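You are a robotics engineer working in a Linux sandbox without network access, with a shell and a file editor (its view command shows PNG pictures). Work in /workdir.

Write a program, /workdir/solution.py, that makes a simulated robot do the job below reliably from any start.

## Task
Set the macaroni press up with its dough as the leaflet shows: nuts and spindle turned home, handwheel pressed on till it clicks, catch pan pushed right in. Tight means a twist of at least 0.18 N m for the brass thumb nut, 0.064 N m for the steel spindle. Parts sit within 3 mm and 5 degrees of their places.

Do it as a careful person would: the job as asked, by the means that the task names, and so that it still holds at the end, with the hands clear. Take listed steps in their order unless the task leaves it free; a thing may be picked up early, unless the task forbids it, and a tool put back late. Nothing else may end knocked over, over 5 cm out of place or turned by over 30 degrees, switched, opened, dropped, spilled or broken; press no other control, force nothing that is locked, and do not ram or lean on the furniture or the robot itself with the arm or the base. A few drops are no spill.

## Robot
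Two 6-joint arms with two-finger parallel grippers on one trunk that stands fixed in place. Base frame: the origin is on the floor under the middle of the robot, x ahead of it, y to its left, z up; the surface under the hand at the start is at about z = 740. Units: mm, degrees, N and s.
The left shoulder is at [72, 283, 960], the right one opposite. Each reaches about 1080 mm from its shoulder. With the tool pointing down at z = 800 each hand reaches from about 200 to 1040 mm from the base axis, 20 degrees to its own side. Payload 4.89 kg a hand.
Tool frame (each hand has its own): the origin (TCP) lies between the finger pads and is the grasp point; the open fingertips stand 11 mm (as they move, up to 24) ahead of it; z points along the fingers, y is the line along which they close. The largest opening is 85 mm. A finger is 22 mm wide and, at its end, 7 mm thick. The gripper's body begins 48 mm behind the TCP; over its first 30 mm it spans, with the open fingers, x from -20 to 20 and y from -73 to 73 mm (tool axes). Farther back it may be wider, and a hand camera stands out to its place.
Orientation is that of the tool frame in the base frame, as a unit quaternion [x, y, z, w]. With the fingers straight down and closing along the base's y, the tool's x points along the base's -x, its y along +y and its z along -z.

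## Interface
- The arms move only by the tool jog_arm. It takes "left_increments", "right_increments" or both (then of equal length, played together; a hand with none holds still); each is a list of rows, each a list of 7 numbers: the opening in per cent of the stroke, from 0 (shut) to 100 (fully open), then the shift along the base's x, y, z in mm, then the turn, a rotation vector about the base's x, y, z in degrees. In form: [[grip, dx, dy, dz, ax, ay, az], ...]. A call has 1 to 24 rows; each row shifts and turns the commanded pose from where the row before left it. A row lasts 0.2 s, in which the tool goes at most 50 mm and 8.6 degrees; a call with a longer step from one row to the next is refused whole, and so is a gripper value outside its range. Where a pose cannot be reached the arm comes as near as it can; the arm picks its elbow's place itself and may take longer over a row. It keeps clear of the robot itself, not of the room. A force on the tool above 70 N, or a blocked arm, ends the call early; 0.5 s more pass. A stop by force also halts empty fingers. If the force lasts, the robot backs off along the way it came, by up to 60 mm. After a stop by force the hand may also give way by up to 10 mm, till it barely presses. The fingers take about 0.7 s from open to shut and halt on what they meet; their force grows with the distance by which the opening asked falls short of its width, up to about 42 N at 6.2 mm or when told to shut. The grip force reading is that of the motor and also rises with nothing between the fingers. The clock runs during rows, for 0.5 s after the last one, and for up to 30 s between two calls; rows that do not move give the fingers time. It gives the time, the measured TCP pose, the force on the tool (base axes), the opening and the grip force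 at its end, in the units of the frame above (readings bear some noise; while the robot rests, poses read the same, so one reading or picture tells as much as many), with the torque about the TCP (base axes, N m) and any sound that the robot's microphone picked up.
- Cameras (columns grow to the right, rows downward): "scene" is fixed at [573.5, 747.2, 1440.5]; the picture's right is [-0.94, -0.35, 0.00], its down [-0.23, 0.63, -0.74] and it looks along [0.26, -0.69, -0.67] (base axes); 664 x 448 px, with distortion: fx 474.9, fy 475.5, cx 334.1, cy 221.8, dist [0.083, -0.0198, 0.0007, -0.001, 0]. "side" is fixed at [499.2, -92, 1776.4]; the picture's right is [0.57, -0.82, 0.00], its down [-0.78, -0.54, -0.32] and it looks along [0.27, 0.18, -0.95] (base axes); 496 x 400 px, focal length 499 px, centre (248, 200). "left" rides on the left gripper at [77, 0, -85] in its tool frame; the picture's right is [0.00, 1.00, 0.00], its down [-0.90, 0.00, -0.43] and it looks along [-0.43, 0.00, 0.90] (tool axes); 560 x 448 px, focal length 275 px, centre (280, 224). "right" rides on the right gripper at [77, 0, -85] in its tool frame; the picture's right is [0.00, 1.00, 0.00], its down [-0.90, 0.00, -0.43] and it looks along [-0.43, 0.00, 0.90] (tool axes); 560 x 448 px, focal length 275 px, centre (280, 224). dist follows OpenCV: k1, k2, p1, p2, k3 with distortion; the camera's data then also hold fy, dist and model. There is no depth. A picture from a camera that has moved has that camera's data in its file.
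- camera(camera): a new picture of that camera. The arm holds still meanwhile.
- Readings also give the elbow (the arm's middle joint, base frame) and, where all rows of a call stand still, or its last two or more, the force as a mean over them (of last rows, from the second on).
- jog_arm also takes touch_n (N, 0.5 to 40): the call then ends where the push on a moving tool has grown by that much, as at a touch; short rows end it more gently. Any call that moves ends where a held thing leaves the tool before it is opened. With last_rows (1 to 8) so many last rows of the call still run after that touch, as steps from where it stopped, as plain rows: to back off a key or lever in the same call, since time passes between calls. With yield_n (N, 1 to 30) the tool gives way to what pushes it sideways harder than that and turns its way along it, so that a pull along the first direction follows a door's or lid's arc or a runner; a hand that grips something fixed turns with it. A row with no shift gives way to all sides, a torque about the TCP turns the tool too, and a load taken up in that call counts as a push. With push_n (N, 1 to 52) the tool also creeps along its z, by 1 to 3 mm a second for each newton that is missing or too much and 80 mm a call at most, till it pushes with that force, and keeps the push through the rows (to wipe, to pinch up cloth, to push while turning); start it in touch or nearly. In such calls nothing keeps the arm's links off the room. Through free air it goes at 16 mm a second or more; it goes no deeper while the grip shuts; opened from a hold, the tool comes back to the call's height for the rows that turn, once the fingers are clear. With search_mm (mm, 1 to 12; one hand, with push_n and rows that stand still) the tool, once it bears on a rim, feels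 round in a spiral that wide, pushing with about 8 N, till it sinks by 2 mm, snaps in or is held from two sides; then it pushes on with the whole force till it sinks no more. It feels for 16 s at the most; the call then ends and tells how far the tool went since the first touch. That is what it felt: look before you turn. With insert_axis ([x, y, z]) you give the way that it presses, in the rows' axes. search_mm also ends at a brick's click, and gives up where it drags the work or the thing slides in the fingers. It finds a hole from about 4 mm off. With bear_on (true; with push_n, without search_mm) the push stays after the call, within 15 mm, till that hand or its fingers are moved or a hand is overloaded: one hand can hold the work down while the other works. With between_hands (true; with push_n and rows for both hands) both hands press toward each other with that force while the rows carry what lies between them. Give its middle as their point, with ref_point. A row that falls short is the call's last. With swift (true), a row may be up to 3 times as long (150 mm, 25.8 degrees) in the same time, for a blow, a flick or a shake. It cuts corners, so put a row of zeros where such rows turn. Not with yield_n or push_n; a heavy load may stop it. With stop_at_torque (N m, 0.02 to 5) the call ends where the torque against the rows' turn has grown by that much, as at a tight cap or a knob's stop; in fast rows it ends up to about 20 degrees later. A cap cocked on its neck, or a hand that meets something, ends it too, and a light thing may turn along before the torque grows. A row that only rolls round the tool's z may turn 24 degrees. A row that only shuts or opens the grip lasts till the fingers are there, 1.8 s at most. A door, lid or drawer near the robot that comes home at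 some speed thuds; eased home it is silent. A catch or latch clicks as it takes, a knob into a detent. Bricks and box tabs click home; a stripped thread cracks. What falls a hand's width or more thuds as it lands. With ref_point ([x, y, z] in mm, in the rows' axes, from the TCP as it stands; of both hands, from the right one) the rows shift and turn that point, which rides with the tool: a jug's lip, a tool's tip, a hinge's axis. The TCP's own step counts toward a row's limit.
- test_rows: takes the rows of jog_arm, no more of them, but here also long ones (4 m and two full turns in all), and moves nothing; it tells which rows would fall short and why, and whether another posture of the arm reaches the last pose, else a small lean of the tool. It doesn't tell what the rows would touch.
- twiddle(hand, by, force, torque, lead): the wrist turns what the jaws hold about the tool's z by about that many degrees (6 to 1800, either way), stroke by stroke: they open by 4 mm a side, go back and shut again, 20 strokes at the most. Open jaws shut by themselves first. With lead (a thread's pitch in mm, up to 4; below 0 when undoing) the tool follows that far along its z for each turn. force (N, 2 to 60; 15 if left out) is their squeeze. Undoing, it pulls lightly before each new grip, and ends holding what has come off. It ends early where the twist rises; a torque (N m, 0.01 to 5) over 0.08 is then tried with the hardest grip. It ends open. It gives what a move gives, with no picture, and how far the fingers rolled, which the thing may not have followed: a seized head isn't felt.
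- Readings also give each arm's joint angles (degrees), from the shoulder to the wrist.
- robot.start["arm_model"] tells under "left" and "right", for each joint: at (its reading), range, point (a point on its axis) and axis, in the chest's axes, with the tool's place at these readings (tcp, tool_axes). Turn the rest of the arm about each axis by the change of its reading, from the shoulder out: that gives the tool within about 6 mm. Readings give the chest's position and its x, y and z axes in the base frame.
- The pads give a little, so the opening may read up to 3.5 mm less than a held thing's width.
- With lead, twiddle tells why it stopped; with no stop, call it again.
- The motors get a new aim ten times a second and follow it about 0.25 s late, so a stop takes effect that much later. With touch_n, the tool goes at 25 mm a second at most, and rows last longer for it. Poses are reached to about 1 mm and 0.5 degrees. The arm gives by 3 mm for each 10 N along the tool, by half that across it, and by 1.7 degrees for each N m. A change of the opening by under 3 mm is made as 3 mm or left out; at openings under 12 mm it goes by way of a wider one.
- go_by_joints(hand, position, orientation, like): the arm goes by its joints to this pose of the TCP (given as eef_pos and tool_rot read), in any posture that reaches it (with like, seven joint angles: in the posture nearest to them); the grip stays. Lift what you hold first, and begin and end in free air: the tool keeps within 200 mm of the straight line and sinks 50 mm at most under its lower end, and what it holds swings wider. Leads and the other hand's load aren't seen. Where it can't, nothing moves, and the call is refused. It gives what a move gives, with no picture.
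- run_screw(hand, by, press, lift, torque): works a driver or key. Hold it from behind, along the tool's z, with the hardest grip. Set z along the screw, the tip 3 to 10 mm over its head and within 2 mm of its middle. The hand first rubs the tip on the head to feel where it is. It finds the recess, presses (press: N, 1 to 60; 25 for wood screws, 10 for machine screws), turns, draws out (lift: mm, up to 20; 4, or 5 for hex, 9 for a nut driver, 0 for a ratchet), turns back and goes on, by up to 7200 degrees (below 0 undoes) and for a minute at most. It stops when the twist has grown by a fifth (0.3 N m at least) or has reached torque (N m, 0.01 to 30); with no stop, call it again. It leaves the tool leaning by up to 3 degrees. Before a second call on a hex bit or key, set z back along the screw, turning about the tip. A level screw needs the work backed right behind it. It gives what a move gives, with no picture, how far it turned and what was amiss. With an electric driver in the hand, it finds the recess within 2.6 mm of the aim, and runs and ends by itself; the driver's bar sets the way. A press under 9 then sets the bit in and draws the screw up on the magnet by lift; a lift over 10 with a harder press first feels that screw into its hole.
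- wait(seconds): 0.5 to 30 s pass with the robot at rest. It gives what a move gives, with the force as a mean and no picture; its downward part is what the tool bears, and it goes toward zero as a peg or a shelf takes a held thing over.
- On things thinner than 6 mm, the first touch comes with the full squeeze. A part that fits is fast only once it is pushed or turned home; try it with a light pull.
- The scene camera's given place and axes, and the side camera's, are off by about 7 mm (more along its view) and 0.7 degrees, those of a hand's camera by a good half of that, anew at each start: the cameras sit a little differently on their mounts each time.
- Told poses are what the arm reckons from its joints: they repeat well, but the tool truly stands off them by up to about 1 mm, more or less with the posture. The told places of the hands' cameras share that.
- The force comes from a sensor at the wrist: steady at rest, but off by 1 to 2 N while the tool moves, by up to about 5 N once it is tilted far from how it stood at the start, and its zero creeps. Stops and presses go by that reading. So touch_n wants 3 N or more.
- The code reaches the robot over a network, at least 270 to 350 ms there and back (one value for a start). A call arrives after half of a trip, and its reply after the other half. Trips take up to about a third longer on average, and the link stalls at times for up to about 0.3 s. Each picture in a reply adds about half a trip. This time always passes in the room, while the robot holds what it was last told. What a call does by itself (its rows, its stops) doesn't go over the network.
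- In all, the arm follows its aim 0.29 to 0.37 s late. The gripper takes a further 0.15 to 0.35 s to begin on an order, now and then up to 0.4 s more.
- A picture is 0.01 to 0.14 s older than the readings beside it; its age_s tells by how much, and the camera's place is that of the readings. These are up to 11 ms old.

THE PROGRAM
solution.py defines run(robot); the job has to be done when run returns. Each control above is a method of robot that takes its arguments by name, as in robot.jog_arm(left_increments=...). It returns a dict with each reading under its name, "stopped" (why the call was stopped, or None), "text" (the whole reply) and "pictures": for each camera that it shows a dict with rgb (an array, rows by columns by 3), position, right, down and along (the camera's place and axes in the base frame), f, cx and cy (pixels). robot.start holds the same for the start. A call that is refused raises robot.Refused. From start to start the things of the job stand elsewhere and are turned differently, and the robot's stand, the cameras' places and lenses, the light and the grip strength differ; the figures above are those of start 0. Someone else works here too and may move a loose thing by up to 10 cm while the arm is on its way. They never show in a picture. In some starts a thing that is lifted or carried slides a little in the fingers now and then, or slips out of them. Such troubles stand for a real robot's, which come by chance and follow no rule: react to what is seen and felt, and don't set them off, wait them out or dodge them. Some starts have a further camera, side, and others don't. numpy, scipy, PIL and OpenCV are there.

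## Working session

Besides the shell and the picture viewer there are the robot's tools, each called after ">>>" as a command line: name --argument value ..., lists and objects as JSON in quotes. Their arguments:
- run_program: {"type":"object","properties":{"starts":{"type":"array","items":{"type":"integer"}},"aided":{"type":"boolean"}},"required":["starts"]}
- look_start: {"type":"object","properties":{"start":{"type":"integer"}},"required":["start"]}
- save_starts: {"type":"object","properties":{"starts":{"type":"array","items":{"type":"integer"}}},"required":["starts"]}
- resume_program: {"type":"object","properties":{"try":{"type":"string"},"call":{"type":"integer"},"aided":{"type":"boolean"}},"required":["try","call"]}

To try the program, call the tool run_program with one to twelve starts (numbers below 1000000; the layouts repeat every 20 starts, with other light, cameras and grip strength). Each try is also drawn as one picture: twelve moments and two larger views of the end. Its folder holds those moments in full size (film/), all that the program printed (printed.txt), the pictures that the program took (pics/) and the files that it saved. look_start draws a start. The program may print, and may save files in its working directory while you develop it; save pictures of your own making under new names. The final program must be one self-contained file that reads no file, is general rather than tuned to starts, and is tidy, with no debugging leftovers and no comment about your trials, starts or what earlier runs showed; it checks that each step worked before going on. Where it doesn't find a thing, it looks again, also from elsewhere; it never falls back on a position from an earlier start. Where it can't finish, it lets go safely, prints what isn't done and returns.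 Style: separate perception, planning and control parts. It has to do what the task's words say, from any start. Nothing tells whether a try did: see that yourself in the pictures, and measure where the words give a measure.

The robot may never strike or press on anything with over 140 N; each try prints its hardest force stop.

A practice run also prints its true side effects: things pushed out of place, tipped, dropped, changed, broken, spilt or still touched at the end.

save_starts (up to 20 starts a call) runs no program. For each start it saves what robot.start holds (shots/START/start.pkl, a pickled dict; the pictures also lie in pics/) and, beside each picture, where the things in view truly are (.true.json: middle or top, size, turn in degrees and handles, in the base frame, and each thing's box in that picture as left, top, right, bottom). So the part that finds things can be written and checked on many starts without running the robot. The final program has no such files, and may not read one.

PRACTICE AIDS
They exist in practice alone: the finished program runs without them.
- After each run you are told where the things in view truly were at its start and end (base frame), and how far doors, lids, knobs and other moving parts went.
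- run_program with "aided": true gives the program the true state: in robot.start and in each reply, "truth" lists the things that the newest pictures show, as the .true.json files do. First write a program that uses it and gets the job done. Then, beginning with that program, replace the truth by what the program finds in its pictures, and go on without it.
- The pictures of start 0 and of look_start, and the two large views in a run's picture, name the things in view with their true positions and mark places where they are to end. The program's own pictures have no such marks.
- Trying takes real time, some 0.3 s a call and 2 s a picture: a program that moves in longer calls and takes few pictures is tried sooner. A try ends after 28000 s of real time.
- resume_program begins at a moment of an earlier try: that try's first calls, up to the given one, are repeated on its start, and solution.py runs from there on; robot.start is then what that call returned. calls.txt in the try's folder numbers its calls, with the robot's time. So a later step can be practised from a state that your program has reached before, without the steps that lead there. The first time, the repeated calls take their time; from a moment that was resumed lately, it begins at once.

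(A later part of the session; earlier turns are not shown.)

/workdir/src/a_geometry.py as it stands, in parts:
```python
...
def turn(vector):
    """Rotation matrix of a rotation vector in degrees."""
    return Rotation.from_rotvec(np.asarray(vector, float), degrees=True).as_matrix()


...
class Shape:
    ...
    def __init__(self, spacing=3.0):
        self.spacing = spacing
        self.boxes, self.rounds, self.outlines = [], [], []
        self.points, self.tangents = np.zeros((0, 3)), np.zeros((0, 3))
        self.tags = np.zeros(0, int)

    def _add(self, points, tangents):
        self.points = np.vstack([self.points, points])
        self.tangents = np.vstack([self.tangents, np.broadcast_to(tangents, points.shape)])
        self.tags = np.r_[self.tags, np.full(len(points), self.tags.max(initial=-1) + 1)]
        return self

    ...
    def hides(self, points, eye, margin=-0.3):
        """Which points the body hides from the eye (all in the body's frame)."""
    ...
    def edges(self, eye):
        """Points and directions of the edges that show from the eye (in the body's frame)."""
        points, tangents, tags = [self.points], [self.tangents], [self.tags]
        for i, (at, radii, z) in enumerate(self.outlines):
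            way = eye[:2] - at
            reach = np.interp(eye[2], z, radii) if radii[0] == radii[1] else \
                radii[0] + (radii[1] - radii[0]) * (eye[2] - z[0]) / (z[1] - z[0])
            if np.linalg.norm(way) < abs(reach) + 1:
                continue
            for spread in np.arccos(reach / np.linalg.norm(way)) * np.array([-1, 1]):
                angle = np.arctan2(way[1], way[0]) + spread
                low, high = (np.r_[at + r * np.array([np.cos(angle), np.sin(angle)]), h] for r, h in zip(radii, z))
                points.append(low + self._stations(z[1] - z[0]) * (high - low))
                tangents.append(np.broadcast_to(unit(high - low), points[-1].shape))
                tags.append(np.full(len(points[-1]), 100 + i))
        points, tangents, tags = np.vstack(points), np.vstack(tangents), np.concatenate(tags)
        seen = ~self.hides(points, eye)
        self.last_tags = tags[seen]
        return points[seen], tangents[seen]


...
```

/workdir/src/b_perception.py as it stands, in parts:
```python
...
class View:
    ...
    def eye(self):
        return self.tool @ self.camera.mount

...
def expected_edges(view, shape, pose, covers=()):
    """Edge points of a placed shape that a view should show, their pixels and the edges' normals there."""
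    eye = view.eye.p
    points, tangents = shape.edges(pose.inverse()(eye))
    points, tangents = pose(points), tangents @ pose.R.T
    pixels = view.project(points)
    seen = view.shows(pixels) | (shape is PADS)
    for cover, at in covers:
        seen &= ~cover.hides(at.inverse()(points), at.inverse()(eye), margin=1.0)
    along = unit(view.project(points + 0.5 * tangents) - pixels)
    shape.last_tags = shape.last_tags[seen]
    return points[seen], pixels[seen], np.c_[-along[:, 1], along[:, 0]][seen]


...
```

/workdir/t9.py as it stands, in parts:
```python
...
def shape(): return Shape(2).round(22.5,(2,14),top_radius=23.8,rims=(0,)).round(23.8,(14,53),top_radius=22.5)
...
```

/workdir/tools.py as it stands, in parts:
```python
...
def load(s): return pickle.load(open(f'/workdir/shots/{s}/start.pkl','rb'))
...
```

View /workdir/start0/pics/000_scene.png

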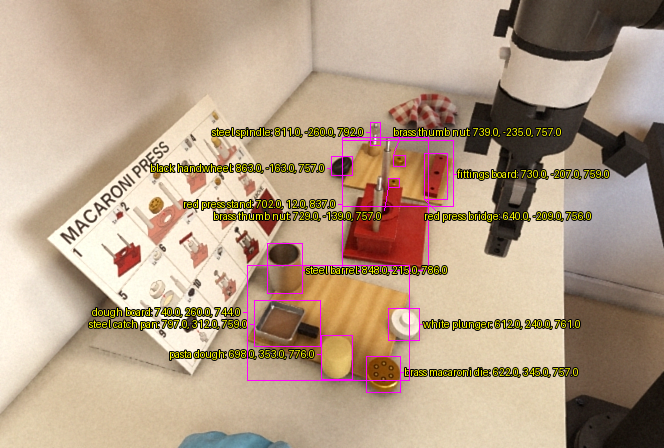

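```bash
cd /workdir && cat common.py; for i in 4 5 6 7; do echo "--- $i"; cat explore$i.py; done; ls runs
```

```text
def brief(a,r,tag=''):
    extra={k:v for k,v in r.items() if not k.startswith(('left_','right_','chest','left joints','right joints','stopped ')) and k not in('text','truth','pictures','time_s') and v is not None}
    print(f"{tag:9s} t={r.get('time_s')} p={a.p} F={a.F} M={r[a.side+'_moment']} w={a.w} ff={r[a.side+'_finger_force']} j6={r[a.side+'_joint angles'][6]}",str(extra)[:400])
def setup(robot):
    global sh,L,Rr,T,out,O,sy,yaw,X,Y,NUTS
    sh={'last':robot.start}
    if 'left_eef_pos' not in robot.start: sh['last']=robot.wait(seconds=0.5)
    L=Arm(robot,'left',sh); Rr=Arm(robot,'right',sh)
    tt=robot.start['truth']
    T={t['name'].split()[-1]:t for t in tt}; NUTS=[t for t in tt if t['name'].endswith('nut')]
    out={}
    sy=T['stand']['yaw']; a=np.radians(sy); X=np.array([np.cos(a),np.sin(a)]); Y=np.array([-np.sin(a),np.cos(a)]); O=np.array(T['stand']['centre'][:2])+20*Y
    yaw=min([(sy+45+90*k+180)%360-180 for k in range(4)],key=abs)
def shot(a,name):
    c=a.shot(); out[name]=dict(c['pictures'][a.side],p=a.p,R=a.R,side=a.side,w=a.w,truth=c['truth']); pickle.dump(out,open('ex.pkl','wb')); return c
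Z=lambda a,n=2:[[a.grip,0,0,0,0,0,0]]*n
def go(a,p,R=None,**k):
    a.move(p,R,**k); a.jog(Z(a)); r=a.move(p,R,**k); return r
def pick(a,t,w,tipz,grip=0,yaw=0,H=1010):
    name=t['name'].split()[-1]
    c=t['centre']; a.move([*c[:2],max(a.p[2],980)],down(yaw),grip=min(100,(w+20)/.85)); z=tipz+tip(w)
    go(a,[*c[:2],z+60],down(yaw)); shot(a,name+'_pre')
    go(a,[*c[:2],z],down(yaw),step=15)
    for g in np.atleast_1d(grip):
        a.grip=g; a.jog(Z(a,1)); brief(a,a.jog(Z(a,3)),'shut')
    brief(a,a.move([*c[:2],z+50],step=15),'lift'); a.move([*c[:2],H])
    cc=shot(a,name+'_held'); print(trs(cc,name))
    if a.w<w-8:
        print('SLIPPED'); return pick(a,tr(cc,name)[0],w,tipz,grip,yaw,H)
    return z-(c[2]-t['size'][2]/2)
def lower(a,name,h,seat,yaw,xy=None,gap=15,H=1010,n=None):
    xy=O if xy is None else xy
    go(a,[*xy,H],down(yaw)); shot(a,name+'_over')
    go(a,[*xy,seat+h+gap],down(yaw),step=25); print(trs(shot(a,name+'_near'),name))
    r=a.jog([[a.grip,0,0,-2,0,0,0]]*(n or int(gap/2+4)),touch_n=5); brief(a,r,'touch'); print('bottom at',a.p[2]-h-740)
    print(trs(shot(a,name+'_in'),name))
def release(a,name,w,H=1010):
    a.grip=min(100,w/.85); brief(a,a.jog(Z(a,1)),'open')
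    a.move([*a.p[:2],H],step=25); a.jog(Z(a)); print(trs(shot(a,name+'_done'),name))
--- 4
def run(robot):
    sh={'last':robot.start}
    L=Arm(robot,'left',sh); Rr=Arm(robot,'right',sh)
    T={t['name'].split()[-1]:t for t in robot.start['truth']}
    out={}
    def shot(a,name):
        c=a.shot(); out[name]=dict(c['pictures'][a.side],p=a.p,R=a.R,side=a.side,w=a.w,truth=c['truth']); pickle.dump(out,open('ex.pkl','wb')); return c
    Z=lambda a,n=2:[[a.grip,0,0,0,0,0,0]]*n
    p0=L.p; print(p0)
    for d in ([0,0,-90],[90,0,0],[-90,0,90]):
        brief(L,L.jog([[100,*(np.array(d)/3),0,0,0]]*3),'jog'); print((L.p-p0).round(1))
        sh['last']=robot.wait(seconds=0.5); print((L.p-p0).round(1))
        sh['last']=robot.wait(seconds=1); print((L.p-p0).round(1))
    for d in ([0,0,-90],[90,0,0],[-90,0,90]):
        L.jog([[100,*(np.array(d)/3),0,0,0]]*3); print((L.p-p0).round(1))
    sh['last']=robot.wait(seconds=1); print((L.p-p0).round(1))
    for i in range(4):
        L.jog([[100,0.3,0,0,0,0,0]]); print((L.p-p0).round(1))
    sy=T['stand']['yaw']; a=np.radians(sy); O=np.array(T['stand']['centre'][:2])+20*np.array([-np.sin(a),np.cos(a)])
    yaw=min([(sy+45+90*k+180)%360-180 for k in range(4)],key=abs); print('yaw',yaw,O)
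    def go(a,p,R=None,**k):
        a.move(p,R,**k); a.jog(Z(a)); r=a.move(p,R,**k); return r
    def pick(a,name,w,tipz,grip=0,yaw=0):
        c=T[name]['centre']; a.move([*c[:2],1000],down(yaw),grip=min(100,(w+20)/.85)); z=tipz+tip(w)
        go(a,[*c[:2],z+60],down(yaw)); shot(a,name+'_pre')
        brief(a,go(a,[*c[:2],z],down(yaw),step=15),'at '+name)
        a.grip=grip; brief(a,a.jog(Z(a,1)),'shut'); brief(a,a.jog(Z(a,3)),'shut')
        brief(a,a.move([*c[:2],z+40],step=15),'lift'); a.move([*c[:2],1010])
        print(trs(shot(a,name+'_held'),name))
        return z-(c[2]-T[name]['size'][2]/2)
    def lower(a,name,h,seat,yaw,w,open_by=12):
        go(a,[*O,1010],down(yaw)); shot(a,name+'_over')
        go(a,[*O,seat+h+25],down(yaw),step=25); print(trs(shot(a,name+'_near'),name))
        r=a.jog([[a.grip,0,0,-2,0,0,0]]*18,touch_n=5); brief(a,r,'touch'); print('bottom at',a.p[2]-h-740)
        brief(a,a.jog(Z(a,3)),'rest')
        print(trs(shot(a,name+'_in'),name))
        a.grip=min(100,(w+open_by)/.85); brief(a,a.jog(Z(a,1)),'open')
        a.move([*O,1000],step=25); a.jog(Z(a)); print(trs(shot(a,name+'_done'),name))
    h=pick(L,'die',53,749+7); lower(L,'die',h,801,yaw,53)
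    h=pick(L,'barrel',60,824-25); lower(L,'barrel',h,805,yaw,60)
    L.move([560,250,1010],down())
--- 5
def run(robot):
    setup(robot)
    h=pick(L,T['dough'],44,804-14,grip=[47/.85,43/.85,40/.85])
    lower(L,'dough',h,886-41,yaw,n=7); release(L,'dough',56)
    h=pick(L,T['plunger'],24,778-11); lower(L,'plunger',h,877,yaw); release(L,'plunger',40)
    L.move([560,300,1020],down())
    by=min([(T['bridge']['yaw']+180*k+180)%360-180 for k in range(2)],key=abs); ty=min([(sy+180*k+180)%360-180 for k in range(2)],key=abs)
    h=pick(Rr,T['bridge'],30,751,yaw=by); lower(Rr,'bridge',h,907,ty,gap=35); release(Rr,'bridge',45)
    for k,n in enumerate(NUTS[:1]):
        h=pick(Rr,n,28,n['foot_top_z'][0]+4); lower(Rr,'nut',h,921,0,xy=O+65*X*(1-2*k),gap=22)
        brief(Rr,Rr.jog(Z(Rr,3),push_n=5),'push'); print(trs(sh['last'],'nut'))
        for i in range(3):
            r=robot.twiddle(hand='right',by=1800,lead=1.25,torque=0.3); sh['last']=r; brief(Rr,r,'twiddle'); print(r['text'][-500:]); print(trs(shot(Rr,'tw%d'%i),'nut'))
--- 6
def strokes(robot,a,name,pitch,torque,wopen,n=12):
    for i in range(n):
        back=sh['last'][a.side+'_joint angles'][6]+160
        a.grip=wopen/.85; m=int(np.ceil(back/23.5)); ax=-a.R[:,2]
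        a.jog(Z(a,1)+[[a.grip,0,0,0,*(ax*back/m)]]*m+Z(a,1)+[[0,0,0,0,0,0,0]]); a.grip=0; brief(a,sh['last'],'regrip')
        r=a.jog([[0,0,0,-pitch*20/360,*(-ax*20)]]*16,stop_at_torque=torque); brief(a,r,'turn'); print(trs(r,name))
        if r['stopped']: break
    brief(a,a.jog(Z(a,3)),'hold')
def run(robot):
    robot=Timed(robot)
    setup(robot)
    a=Rr; a.grip=50
    a.move([*a.p[:2],1010])
    n=[t for t in NUTS if t['centre'][2]<800][0]
    h=pick(a,n,28,n['foot_top_z'][0]+4); xy=O-65*X; lower(a,'nut',h,929,0,xy=xy,gap=12)
    brief(a,a.jog(Z(a,3),push_n=5),'push')
    brief(a,a.jog([[0,0,0,0,0,0,-20]]*7,push_n=4),'start'); print(trs(sh['last'],'nut'))
    strokes(robot,a,'nut',1.25,0.25,38)
    release(a,'nut',42)
    s=T['spindle']
    h=pick(a,s,21,836-27,yaw=0,H=1040); lower(a,'spindle',h,920,0,gap=12,H=1045)
    brief(a,a.jog(Z(a,3),push_n=5),'push'); print(trs(sh['last'],'spindle'))
    brief(a,a.jog([[0,0,0,0,0,0,-20]]*7,push_n=4),'start'); print(trs(sh['last'],'spindle'))
    robot.report()
--- 7
def strokes(robot,a,name,pitch,torque,wopen,n=12):
    for i in range(n):
        back=sh['last'][a.side+'_joint angles'][6]+160
        a.grip=wopen/.85; m=int(np.ceil(back/23.5)); ax=-a.R[:,2]
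        a.jog(Z(a,1)+[[a.grip,0,0,0,*(ax*back/m)]]*m+Z(a,1)+[[0,0,0,0,0,0,0]]); a.grip=0; brief(a,sh['last'],'regrip')
        r=a.jog([[0,0,0,-pitch*20/360,*(-ax*20)]]*15,stop_at_torque=torque); brief(a,r,'turn'); print(trs(r,name))
        if r['stopped']: break
    brief(a,a.jog(Z(a,3)),'hold')
def run(robot):
    robot=Timed(robot)
    setup(robot)
    a=L; t=T['pan']; py=np.radians(t['yaw']); PY=np.array([-np.sin(py),np.cos(py),0]); c=np.array(t['centre'])
    Rg=down(t['yaw']+90,25); zt=Rg[:,2]; g=c-40*PY; g[2]=762; p=g-zt*13
    a.move(p-zt*80+[0,0,60],Rg,grip=45); go(a,p-zt*60,Rg); shot(a,'pan_pre'); go(a,p,Rg,step=15); a.grip=0; brief(a,a.jog(Z(a,3)),'shut')
    a.move(p+[0,0,120],step=20); print(trs(shot(a,'pan_held'),'pan'))
    Rp=down(sy+90,25); Y3=np.r_[Y,0]; q=np.r_[O,762+3+3]-Y3*(57.5+72)-Rp[:,2]*13
    a.move(q+[0,0,120],Rp); go(a,q,Rp,step=20); print(trs(shot(a,'pan_near'),'pan'),O)
    brief(a,a.jog([[0,0,0,-1,0,0,0]]*8,touch_n=4),'down'); print(trs(sh['last'],'pan'))
    a.jog([[0,0,0,1,0,0,0]])
    brief(a,a.jog([[0,*(Y3*4),0,0,0]]*21,touch_n=6),'in'); print(trs(shot(a,'pan_in'),'pan'))
    brief(a,a.jog([[0,*(Y3*1),0,0,0]]*6,touch_n=10),'in2'); print(trs(sh['last'],'pan'))
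    a.grip=40; a.jog(Z(a,1)); a.move(a.p-a.R[:,2]*60,step=20); print(trs(shot(a,'pan_done'),'pan')); a.move(a.p+[0,60,150]); a.move([560,300,1020],down())
    a=Rr
    by=min([(T['bridge']['yaw']+180*k+180)%360-180 for k in range(2)],key=abs); ty=min([(sy+180*k+180)%360-180 for k in range(2)],key=abs)
    h=pick(Rr,T['bridge'],30,751,yaw=by); lower(Rr,'bridge',h,908,ty,gap=35); release(Rr,'bridge',45)
    s=T['spindle']
    h=pick(a,s,21,836-27,yaw=0,H=1040); lower(a,'spindle',h,918,0,gap=14,H=1045)
    brief(a,a.jog(Z(a,3),push_n=5),'push'); print(trs(sh['last'],'spindle'))
    brief(a,a.jog([[0,0,0,0,0,0,-20]]*6,push_n=4),'start'); print(trs(sh['last'],'spindle'))
    strokes(robot,a,'spindle',1.75,0.12,36)
    release(a,'spindle',40,H=1055)
    top=tr(sh['last'],'spindle')[0]['foot_top_z'][1]
    a.move([600,-300,1050],down())
    h=pick(a,T['handwheel'],56,775-15,H=1055); lower(a,'handwheel',h,top-6,0,gap=14,H=1058)
    for f in (10,20,35):
        brief(a,a.jog(Z(a,6),push_n=f),'push'); print(trs(sh['last'],'handwheel'))
    release(a,'handwheel',75,H=1058)
    robot.report()
002_start4
003_start4
004_start4
005_start13
006_start13
007_start13
008_start13
009_start2
010_start0
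010_start1
011_start23
011_start24
011_start25
011_start26
011_start27
011_start28
011_start29
011_start30
011_start31
```

```bash
cd /workdir && cat runs/009_start2/printed.txt | cut -c1-260 | head -90; head -20 runs/009_start2/calls.txt
```

```text
shut      t=12.8 p=[718.9 208.2 775.6] F=[-3.8  0.2  3.4] M=[-0.28, -0.29, -0.07] w=16.1 ff=36.6 j6=-4.8 {}
[([765.0, 201.0, 875.0], -101.0, 0)]
[([663.0, -62.0, 777.0], -164.0, 23)] [ 688.51274712 -151.22523392]
down      t=25.9 p=[652.  -22.  771.9] F=[-1.6  2.4 -0.3] M=[-0.28, -0.22, 0.07] w=16.1 ff=36.9 j6=-51.4 {}
[([664.0, -63.0, 770.0], -164.0, 23)]
in        t=28.8 p=[653.3 -28.3 772. ] F=[-1.4  1.9 -0.6] M=[-0.25, -0.19, 0.07] w=16.1 ff=36.7 j6=-50.9 {'stopped': "stopped in row 4 (left hand): the force on the tool changed by as much as was asked; the commanded pose now lies on the row's line, as far alo
[([665.0, -68.0, 770.0], -164.0, 23)]
in2       t=31.1 p=[653.8 -28.5 772. ] F=[-0.8  3.3 -0.6] M=[-0.29, -0.07, 0.1] w=16.1 ff=37.4 j6=-50.8 {'stopped': "stopped in row 6 (left hand): the force on the tool changed by as much as was asked; the commanded pose now lies on the row's line, as far alon
[([665.0, -69.0, 770.0], -164.0, 23)]
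[([665.0, -69.0, 764.0], -164.0, 0)]
shut      t=56.5 p=[ 579.7 -352.1  774.4] F=[-0.2 -0.4  0. ] M=[-0.05, -0.06, -0.02] w=30.0 ff=36.8 j6=-94.3 {}
lift      t=58.3 p=[ 580.3 -352.4  824.4] F=[ 0.   0.1 -3.4] M=[-0.03, -0.02, 0.01] w=30.0 ff=36.0 j6=-94.4 {}
[([580.0, -352.0, 992.0], 87.0, 0)]
[([688.0, -151.0, 951.0], 16.0, 0)]
touch     t=76.1 p=[ 688.8 -151.   933.4] F=[ 0.  -0.2 -2.1] M=[0.02, -0.04, 0.02] w=30.0 ff=37.0 j6=-4.5 {'stopped': "stopped in row 21 (right hand): the force on the tool changed by as much as was asked; the commanded pose now lies on the row's line, as far 
bottom at 167.73263304512477
[([689.0, -151.0, 915.0], 16.0, 0)]
open      t=78.1 p=[ 689.  -150.9  933.5] F=[ 0.2  0.1 -0.1] M=[0.0, 0.02, 0.01] w=44.9 ff=0.1 j6=-4.5 {}
[([689.0, -151.0, 915.0], 16.0, 0)]
shut      t=96.2 p=[ 759.2 -414.3  832.7] F=[-0.2 -0.1  0.4] M=[-0.04, -0.08, 0.02] w=20.8 ff=37.0 j6=-10.4 {}
lift      t=98.0 p=[ 758.9 -413.7  883.3] F=[-0.2  0.1 -1.2] M=[-0.03, -0.07, -0.01] w=20.8 ff=36.7 j6=-10.4 {}
[([758.0, -414.0, 1000.0], -90.0, 1)]
[([688.0, -151.0, 976.0], -89.0, 1)]
touch     t=112.6 p=[ 688.5 -151.4 1004. ] F=[ 0.5 -0.5  1.4] M=[0.0, 0.06, -0.01] w=20.8 ff=36.9 j6=11.6 {'stopped': "stopped in row 9 (right hand): the force on the tool changed by as much as was asked; the commanded pose now lies on the row's line, as far a
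bottom at 179.21555015664467
[([688.0, -151.0, 964.0], -89.0, 0)]
push      t=114.6 p=[ 688.5 -151.2 1003.9] F=[-0.5  0.2  4.5] M=[-0.03, 0.02, 0.01] w=20.8 ff=37.0 j6=11.6 {}
[([688.0, -151.0, 964.0], -89.0, 0)]
start     t=116.8 p=[ 688.4 -150.9 1002.8] F=[ 0.  -0.2  3.3] M=[0.03, 0.02, 0.02] w=20.8 ff=37.0 j6=131.9 {}
[([688.0, -151.0, 962.0], 150.0, 0)]
regrip    t=122.2 p=[ 688.3 -151.1 1001.3] F=[-0.4  0.5  0.1] M=[-0.03, 0.02, 0.01] w=20.8 ff=37.0 j6=-159.9 {}
turn      t=127.4 p=[ 688.1 -151.1 1000.4] F=[ 0.4 -0.4 -0.3] M=[-0.1, -0.05, -0.02] w=20.8 ff=37.1 j6=140.0 {}
[([688.0, -151.0, 961.0], -159.0, 0)]
regrip    t=133.8 p=[ 688.4 -151.2 1001.6] F=[-0.4  0.   2.3] M=[-0.02, -0.06, -0.02] w=20.8 ff=36.6 j6=-159.8 {}
turn      t=137.7 p=[ 688.2 -151.2  998.3] F=[-0.5  0.5  0.2] M=[0.03, -0.2, 0.01] w=20.8 ff=37.1 j6=140.0 {}
[([688.0, -151.0, 956.0], -98.0, 0)]
regrip    t=143.1 p=[ 688.3 -151.3  998.8] F=[0.1 0.1 0. ] M=[-0.02, -0.01, 0.03] w=20.8 ff=36.7 j6=-160.1 {}
turn      t=147.0 p=[ 688.4 -151.   995.8] F=[0.2 0.  0.4] M=[0.02, -0.01, 0.03] w=20.8 ff=36.9 j6=139.9 {}
[([688.0, -151.0, 953.0], -38.0, 0)]
regrip    t=152.4 p=[ 688.6 -151.1  997.2] F=[-0.3  0.   0.1] M=[-0.01, -0.05, 0.01] w=20.8 ff=36.9 j6=-159.8 {}
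turn      t=155.9 p=[ 688.8 -151.7  995. ] F=[ 0.9 -0.7  0.2] M=[-0.04, -0.03, 0.34] w=21.1 ff=36.7 j6=76.1 {'stopped': 'stopped in row 14 (right hand): the torque grew by the amount asked; the commanded pose is now the measured one'}
[([688.0, -151.0, 950.0], 90.0, 1)]
hold      t=157.5 p=[ 688.7 -151.6  995. ] F=[ 0.1 -0.5  0.3] M=[-0.08, -0.1, 0.24] w=21.1 ff=36.8 j6=75.0 {}
open      t=159.0 p=[ 688.7 -151.6  995. ] F=[-0.2 -0.1 -0.1] M=[0.01, -0.05, 0.01] w=40.0 ff=0.2 j6=75.5 {}
[([688.0, -152.0, 950.0], 90.0, 0)]
shut      t=180.1 p=[ 776.8 -342.1  780. ] F=[-0.2  0.3  0.5] M=[-0.06, -0.08, 0.02] w=0.0 ff=27.7 j6=-4.2 {}
lift      t=181.8 p=[ 777.1 -341.8  829.3] F=[ 0.   0.4 -0.7] M=[-0.07, -0.03, 0.0] w=0.0 ff=27.9 j6=-4.2 {}
[([682.0, -358.0, 762.0], 97.0, 0)]
SLIPPED
shut      t=199.4 p=[ 681.6 -357.6  779.8] F=[ 0.1  0.4 -0.1] M=[-0.07, -0.02, 0.03] w=55.2 ff=36.4 j6=-6.9 {}
lift      t=201.2 p=[ 682.3 -358.1  829.6] F=[-0.1  0.3 -0.9] M=[-0.03, -0.04, -0.03] w=55.2 ff=36.6 j6=-6.9 {}
[([682.0, -358.0, 1038.0], 98.0, 0)]
[([689.0, -151.0, 1014.0], 98.0, 1)]
touch     t=216.3 p=[ 688.5 -151.3 1014.8] F=[0.  0.3 1.2] M=[-0.04, -0.06, 0.01] w=55.2 ff=36.6 j6=11.8 {'stopped': "stopped in row 11 (right hand): the force on the tool changed by as much as was asked; the commanded pose now lies on the row's line, as far a
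bottom at 244.08803257292595
[([688.0, -151.0, 997.0], 98.0, 1)]
push      t=218.9 p=[ 688.7 -151.  1014.5] F=[0.  0.3 9.9] M=[0.01, 0.11, 0.01] w=55.2 ff=36.6 j6=11.8 {}
[([689.0, -151.0, 996.0], 98.0, 1)]
push      t=221.1 p=[ 688.4 -151.1 1013.2] F=[-2.7 -1.2 20.3] M=[0.03, 0.14, 0.01] w=55.2 ff=36.3 j6=11.8 {'heard': 'snap'}
[([688.0, -151.0, 995.0], 98.0, 0)]
push      t=223.2 p=[ 688.6 -151.5 1012.6] F=[-5.4 -1.3 34.9] M=[-0.16, 0.01, -0.05] w=55.2 ff=36.8 j6=11.9 {}
[([689.0, -152.0, 995.0], 98.0, 0)]
open      t=225.7 p=[ 689.4 -151.5 1012.6] F=[-0.1  0.7  0. ] M=[-0.11, -0.05, 0.01] w=74.8 ff=0.0 j6=11.9 {}
[([689.0, -151.0, 995.0], 98.0, 0)]
camera 25 real 21.8
jog_arm 110 real 236.3
1 2.0 s jog_arm
2 3.4 s jog_arm
3 4.8 s jog_arm
4 5.9 s jog_arm
5 6.2 s camera
6 8.1 s jog_arm
7 9.5 s jog_arm
8 10.7 s jog_arm
9 12.8 s jog_arm
10 15.0 s jog_arm
11 15.3 s camera
12 18.0 s jog_arm
13 20.4 s jog_arm
14 21.7 s jog_arm
15 22.9 s jog_arm
16 23.2 s camera
17 25.9 s jog_arm
18 27.1 s jog_arm
19 28.8 s jog_arm
20 29.0 s camera
```

View /workdir/runs/009_start2/film.png

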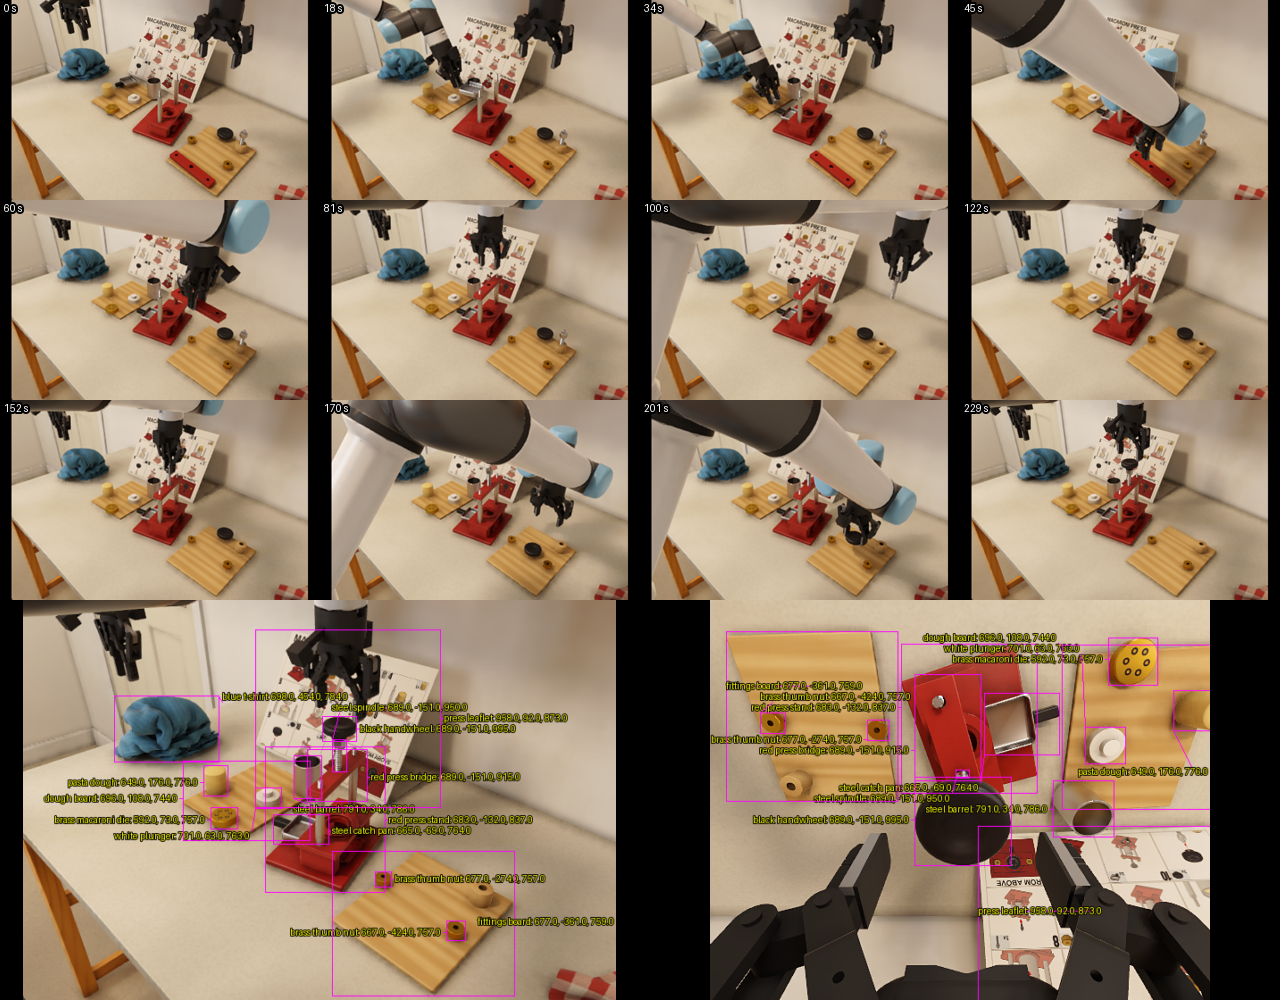

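```bash
cd /workdir && python -c "
import pickle,numpy as np,json
np.set_printoptions(precision=1,suppress=True,linewidth=160)
s=pickle.load(open('shots/0/start.pkl','rb'))
print(s.keys())
print(s['arm_model']['left']); print(s['arm_model']['right'])
print(s['pictures'].keys(), {k:v for k,v in s['pictures']['scene'].items() if k!='rgb'})
for i in range(20):
    s=pickle.load(open(f'shots/{i}/start.pkl','rb'))
    print(i,s['left_eef_pos'],s['right_eef_pos'],s['chest position'],np.array(s['chest axes'])[0],list(s['pictures']))
"; ls shots/0 shots/0/pics; cat shots/0/pics/000_scene.true.json | head -c 2500
```

```text
dict_keys(['stopped', 'text', 'time_s', 'left_eef_pos', 'left_tool_rot', 'left_contact_force', 'left_moment', 'left_gripper_width', 'left_finger_force', 'left_joint angles', 'left_elbow', 'right_eef_pos', 'right_tool_rot', 'right_contact_force', 'right_moment', 'right_gripper_width', 'right_finger_force', 'right_joint angles', 'right_elbow', 'chest position', 'chest axes', 'pictures', 'arm_model'])
{'at': [-4.95, -5.19, 0.0, 100.89, 95.65, 90.05, -4.96], 'range': [[-170.0, 170.0], [-95.0, 112.0], [0.0, 0.0], [2.0, 164.0], [-66.0, 273.0], [-170.0, 170.0], [-175.0, 175.0]], 'point': [[60.0, 420.0, 0.0], [71.9, 282.5, 0.0], [71.9, 282.5, 0.0], [22.3, 409.7, 423.3], [410.9, 443.4, 384.4], [421.9, 316.8, 384.4], [521.4, 325.6, 284.3]], 'axis': [[0.0, 0.0, -1.0], [-0.0863, 0.9963, 0.0], [0.0, 0.0, 0.0], [-0.0863, 0.9963, 0.0], [0.0863, -0.9963, 0.0], [0.9963, 0.0863, -0.0008], [0.0009, -0.0008, 1.0]], 'slides': [False, False, False, False, False, False, False], 'tcp': [521.3, 325.7, 142.2], 'tool_axes': [[-1.0, 0.0001, 0.0009], [0.0001, 1.0, 0.0008], [-0.0009, 0.0008, -1.0]]}
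{'at': [12.23, 4.85, 0.0, 102.25, 107.2, 89.98, 12.25], 'range': [[-170.0, 170.0], [-95.0, 112.0], [0.0, 0.0], [2.0, 164.0], [-66.0, 273.0], [-170.0, 170.0], [-175.0, 175.0]], 'point': [[60.0, -420.0, 0.0], [30.8, -285.1, 0.0], [30.8, -285.1, 0.0], [93.6, -405.5, 423.5], [459.8, -326.2, 308.2], [432.9, -202.1, 308.2], [530.8, -180.8, 208.3]], 'axis': [[0.0, 0.0, 1.0], [-0.2118, 0.9773, 0.0], [0.0, 0.0, 0.0], [-0.2118, 0.9773, 0.0], [0.2118, -0.9773, 0.0], [-0.9773, -0.2118, -0.0016], [0.0015, 0.0007, -1.0]], 'slides': [False, False, False, False, False, False, False], 'tcp': [531.0, -180.7, 66.3], 'tool_axes': [[-1.0, 0.0004, -0.0015], [0.0004, 1.0, 0.0007], [0.0015, 0.0007, -1.0]]}
dict_keys(['scene', 'right', 'left', 'side']) {'position': array([ 573.5,  747.2, 1440.5]), 'right': array([-0.9, -0.3,  0. ]), 'down': array([-0.2,  0.6, -0.7]), 'along': array([ 0.3, -0.7, -0.7]), 'f': 474.9, 'cx': 334.1, 'cy': 221.8, 'fy': 475.5, 'dist': array([ 0.1, -0. ,  0. , -0. ,  0. ]), 'model': 'radial', 'age_s': 0.125}
0 [521.3, 325.9, 1102.2] [531.1, -180.6, 1026.4] [-0.1, 0.1, 959.8] [1. 0. 0.] ['scene', 'right', 'left', 'side']
1 [551.2, 285.2, 1108.5] [519.4, -211.9, 1111.6] [-0.0, -0.1, 960.2] [1. 0. 0.] ['scene', 'right', 'left', 'side']
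2 [541.9, 143.8, 1062.6] [651.3, -352.7, 1097.1] [0.0, 0.1, 960.1] [1. 0. 0.] ['scene', 'right', 'left', 'side']
3 [636.5, 228.2, 1004.0] [540.6, -271.0, 1013.2] [-0.1, 0.0, 960.0] [1. 0. 0.] ['scene', 'right', 'left', 'side']
4 [571.7, 248.2, 1026.5] [615.6, -244.9, 1037.9] [0.0, 0.1, 959.9] [1. 0. 0.] ['scene', 'right', 'left', 'side']
5 [613.2, 271.0, 1110.7] [621.2, -260.0, 1032.8] [0.1, 0.0, 960.0] [1. 0. 0.] ['scene', 'right', 'left', 'side']
6 [552.0, 97.6, 1076.1] [619.9, -333.4, 1038.9] [0.1, -0.0, 959.9] [1. 0. 0.] ['scene', 'right', 'left', 'side']
7 [682.8, 384.2, 1078.2] [666.6, -319.9, 1058.4] [-0.1, 0.0, 960.1] [1. 0. 0.] ['scene', 'right', 'left', 'side']
8 [643.6, 312.3, 1003.4] [542.3, -141.3, 1018.8] [-0.1, 0.2, 960.1] [1. 0. 0.] ['scene', 'right', 'left', 'side']
9 [587.7, 358.8, 1041.7] [603.2, -165.0, 1091.0] [-0.2, 0.1, 960.1] [1. 0. 0.] ['scene', 'right', 'left', 'side']
10 [544.4, 133.4, 1102.7] [495.9, -261.5, 1103.1] [-0.0, -0.1, 959.9] [1. 0. 0.] ['scene', 'right', 'left', 'side']
11 [533.3, 173.8, 1068.2] [707.2, -390.2, 1026.2] [-0.1, 0.1, 959.9] [1. 0. 0.] ['scene', 'right', 'left', 'side']
12 [574.1, 297.6, 1031.9] [553.8, -241.8, 1092.5] [0.1, 0.1, 960.1] [1. 0. 0.] ['scene', 'right', 'left', 'side']
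13 [641.0, 323.8, 1095.0] [587.2, -181.4, 1017.5] [-0.1, 0.2, 960.2] [1. 0. 0.] ['scene', 'right', 'left', 'side']
14 [615.7, 382.4, 1006.9] [533.6, -171.5, 1080.0] [0.1, -0.0, 959.9] [1. 0. 0.] ['scene', 'right', 'left', 'side']
15 [643.7, 213.8, 1004.2] [704.5, -337.1, 1024.2] [-0.0, 0.0, 959.9] [1. 0. 0.] ['scene', 'right', 'left', 'side']
16 [672.7, 437.1, 1017.2] [589.0, -202.1, 1105.8] [-0.0, -0.1, 960.0] [1. 0. 0.] ['scene', 'right', 'left', 'side']
17 [678.0, 327.9, 1080.6] [538.4, -256.6, 1063.4] [-0.0, -0.2, 959.9] [1. 0. 0.] ['scene', 'right', 'left', 'side']
18 [526.5, 194.2, 1059.4] [523.3, -200.0, 1055.0] [-0.0, -0.2, 960.0] [1. 0. 0.] ['scene', 'right', 'left', 'side']
19 [539.0, 153.4, 1068.0] [611.2, -342.5, 1058.3] [-0.1, 0.0, 959.8] [1. 0. 0.] ['scene', 'right', 'left', 'side']
shots/0:
pics
start.pkl

shots/0/pics:
000_left.json
000_left.png
000_left.true.json
000_right.json
000_right.png
000_right.true.json
000_scene.json
000_scene.png
000_scene.true.json
000_side.json
000_side.png
000_side.true.json
{"time_s": 0.0, "things": [{"name": "red press stand", "centre": [702.0, 12.0, 837.0], "size": [190.0, 160.0, 195.0], "yaw": -82.0, "tilt": 0, "foot_top_z": [740.0, 935.0], "box": [342, 137, 428, 270]}, {"name": "brass macaroni die", "centre": [622.0, 345.0, 757.0], "size": [53.0, 53.0, 16.0], "yaw": 104.0, "tilt": 0, "foot_top_z": [749.0, 765.0], "box": [366, 356, 400, 392]}, {"name": "steel barrel", "centre": [848.0, 215.0, 786.0], "size": [60.0, 60.0, 75.0], "yaw": -46.0, "tilt": 0, "foot_top_z": [749.0, 824.0], "box": [267, 243, 302, 293]}, {"name": "pasta dough", "centre": [698.0, 353.0, 776.0], "size": [48.0, 48.0, 55.0], "yaw": -169.0, "tilt": 0, "foot_top_z": [749.0, 804.0], "box": [321, 335, 352, 379]}, {"name": "white plunger", "centre": [612.0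, 240.0, 761.0], "size": [52.0, 52.0, 29.0], "yaw": 141.0, "tilt": 18, "foot_top_z": [736.0, 786.0], "box": [388, 308, 419, 340]}, {"name": "red press bridge", "centre": [640.0, -209.0, 756.0], "size": [160.0, 30.0, 14.0], "yaw": -88.0, "tilt": 0, "foot_top_z": [749.0, 763.0], "box": [424, 153, 447, 199]}, {"name": "steel catch pan", "centre": [797.0, 312.0, 759.0], "size": [70.0, 105.0, 20.0], "yaw": -90.0, "tilt": 0, "foot_top_z": [749.0, 769.0], "box": [254, 300, 320, 346]}, {"name": "brass thumb nut", "centre": [729.0, -139.0, 757.0], "size": [28.0, 28.0, 16.0], "yaw": -78.0, "tilt": 0, "foot_top_z": [749.0, 765.0], "box": [388, 178, 399, 187]}, {"name": "brass thumb nut", "centre": [739.0, -235.0, 757.0], "size": [28.0, 28.0, 16.0], "yaw": -106.0, "tilt": 0, "foot_top_z": [749.0, 765.0], "box": [393, 155, 405, 166]}, {"name": "steel spindle", "centre": [811.0, -260.0, 792.0], "size": [21.0, 24.0, 87.0], "yaw": -88.0, "tilt": 0, "foot_top_z": [749.0, 836.0], "box": [370, 122, 380, 145]}, {"name": "black handwheel", "centre": [863.0, -163.0, 757.0], "size": [56.0, 56.0, 26.0], "yaw": 84.0, "tilt": 27, "foot_top_z": [729.0, 785.0], "box": [331, 156, 352, 175]}, {"name": "fittings board", "centre": [730.0, -207.0, 759.0], "size": [190.0, 240.0, 39.0], "yaw": -88.0, "tilt": 0, "foot_top_z": [740.0, 779.0], "box": [342, 140, 453, 206]}, {"name": "dough board", "centre": [740.0, 260.0, 744.0], "size": [190.0, 240.0, 9.0], "yaw": -90.0, "tilt": 0, "foot_top_z": [740.0, 749.0], "box": [247, 265, 409, 380]}]}
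```

```bash
cd /workdir && python - <<'EOF'
import re
a=open('src/a_geometry.py').read()
a=a.replace('''        self.tags = np.zeros(0, int)
''','').replace('''        self.tags = np.r_[self.tags, np.full(len(points), self.tags.max(initial=-1) + 1)]
''','').replace('''        points, tangents, tags = [self.points], [self.tangents], [self.tags]
        for i, (at, radii, z) in enumerate(self.outlines):
            way = eye[:2] - at
            reach = np.interp(eye[2], z, radii) if radii[0] == radii[1] else \\
                radii[0] + (radii[1] - radii[0]) * (eye[2] - z[0]) / (z[1] - z[0])
''','''        points, tangents = [self.points], [self.tangents]
        for at, radii, z in self.outlines:
            way = eye[:2] - at
            reach = radii[0] + (radii[1] - radii[0]) * (eye[2] - z[0]) / (z[1] - z[0])
''').replace('''                tags.append(np.full(len(points[-1]), 100 + i))
        points, tangents, tags = np.vstack(points), np.vstack(tangents), np.concatenate(tags)
        seen = ~self.hides(points, eye)
        self.last_tags = tags[seen]
''','''        points, tangents = np.vstack(points), np.vstack(tangents)
        seen = ~self.hides(points, eye)
''').replace('''    return Rotation.from_rotvec(np.asarray(vector, float), degrees=True).as_matrix()''','''    return cv2.Rodrigues(np.radians(np.asarray(vector, float)))[0]''')
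open('src/a_geometry.py','w').write(a)
b=open('src/b_perception.py').read()
b=b.replace("    shape.last_tags = shape.last_tags[seen]\n","")
open('src/b_perception.py','w').write(b)
EOF
cat > lay.py <<'EOF'
import json,glob,numpy as np
def things(i):
    out={}
    for f in sorted(glob.glob(f'/workdir/shots/{i}/pics/*.true.json')):
        for t in json.load(open(f))['things']: out[(t['name'],tuple(t['centre']))]=t
    return list(out.values())
if __name__=='__main__':
    for i in range(20):
        T=things(i); st=[t for t in T if 'stand' in t['name']][0]
        print(i,'stand',st['centre'][:2],st['yaw'],'apron dir',(st['yaw']-90+180)%360-180,[(t['name'].split()[-1],t['centre'][:2],t['yaw']) for t in T if 'leaf' in t['name']],[(t['name'].split()[-1],t['tilt']) for t in T if t['tilt']>2 and 'leaf' not in t['name'] and 'shirt' not in t['name'] and 'napkin' not in t['name']], [(t['name'].split()[-1],t['centre'],t['size']) for t in T if 'shirt' in t['name']])
EOF
python lay.py | sed 's/\.0//g'
```

```text
0 stand [702, 12] -82 apron dir -172 [] [('plunger', 18), ('handwheel', 27)] []Traceback (most recent call last):
  File "/workdir/lay.py", line 10, in <module>
    print(i,'stand',st['centre'][:2],st['yaw'],'apron dir',(st['yaw']-90+180)%360-180,[(t['name'].split()[-1],t['centre'][:2],t['yaw']) for t in T if 'leaf' in t['name']],[(t['name'].split()[-1],t['tilt']) for t in T if t['tilt']>2 and 'leaf' not in t['name'] and 'shirt' not in t['name'] and 'napkin' not in t['name']], [(t['name'].split()[-1],t['centre'],t['size']) for t in T if 'shirt' in t['name']])
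                                                                                                                                                                                                                            ~^^^^^^^^
KeyError: 'tilt'
```

```bash
cd /workdir && sed -i "s/if t\['tilt'\]>2/if t.get('tilt',0)>2/; s/t\['centre'\],t\['size'\]/t['centre'],t.get('size')/" lay.py && python lay.py | sed 's/\.0//g'
```

```text
0 stand [702, 12] -82 apron dir -172 [] [('plunger', 18), ('handwheel', 27)] []
1 stand [593, -23] -7 apron dir -97 [('leaflet', [849, 148], -96)] [('nut', 52)] [('t-shirt', [598, 554, 784], None)]
2 stand [683, -132] -164 apron dir 106 [] [] [('t-shirt', [698, 454, 784], None)]
3 stand [708, -25] 31 apron dir -59 [('leaflet', [966, 123], -86)] [('die', 20), ('pan', 10)] [('t-shirt', [698, 554, 784], None)]
4 stand [653, 44] -97 apron dir 173 [('leaflet', [969, 229], -86)] [('dough', 87), ('bridge', 7), ('pan', 11)] [('t-shirt', [698, 604, 784], None)]
5 stand [678, 22] 173 apron dir 83 [('leaflet', [919, 244], -87)] [('die', 18), ('dough', 87), ('pan', 11)] []
6 stand [638, -129] 177 apron dir 87 [('leaflet', [916, 84], -89)] [('barrel', 16), ('dough', 87), ('pan', 10)] []
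7 stand [597, -28] -149 apron dir 121 [] [('die', 20), ('dough', 13)] [('t-shirt', [647, 555, 784], None)]
8 stand [702, 19] 95 apron dir 5 [('leaflet', [910, 238], -91)] [] [('t-shirt', [648, 604, 784], None)]
9 stand [640, 25] -90 apron dir -180 [('leaflet', [919, 187], -93)] [('barrel', 14), ('dough', 87), ('handwheel', 43)] [('t-shirt', [648, 604, 784], None)]
10 stand [632, -85] -180 apron dir 90 [] [('dough', 87), ('bridge', 6), ('pan', 9)] []
11 stand [681, -29] 168 apron dir 78 [] [('dough', 87), ('nut', 15)] []
12 stand [650, -37] -158 apron dir 112 [('leaflet', [948, 161], -87)] [('bridge', 6)] [('t-shirt', [698, 554, 784], None)]
13 stand [621, 33] -168 apron dir 102 [('leaflet', [908, 208], -93)] [] [('t-shirt', [647, 605, 784], None)]
14 stand [644, 62] -22 apron dir -112 [('leaflet', [957, 276], -90)] [('dough', 87)] [('t-shirt', [698, 654, 784], None)]
15 stand [600, -32] -164 apron dir 106 [('leaflet', [953, 132], -89)] [('bridge', 7)] [('t-shirt', [697, 555, 784], None)]
16 stand [554, 99] 171 apron dir 81 [('leaflet', [868, 243], -86)] [('bridge', 7)] [('t-shirt', [598, 654, 784], None)]
17 stand [715, -30] 12 apron dir -78 [('leaflet', [957, 129], -89)] [('pan', 9)] [('t-shirt', [698, 554, 784], None)]
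18 stand [767, 15] 13 apron dir -77 [] [('barrel', 11)] []
19 stand [780, -85] -87 apron dir -177 [] [('bridge', 8)] []
```

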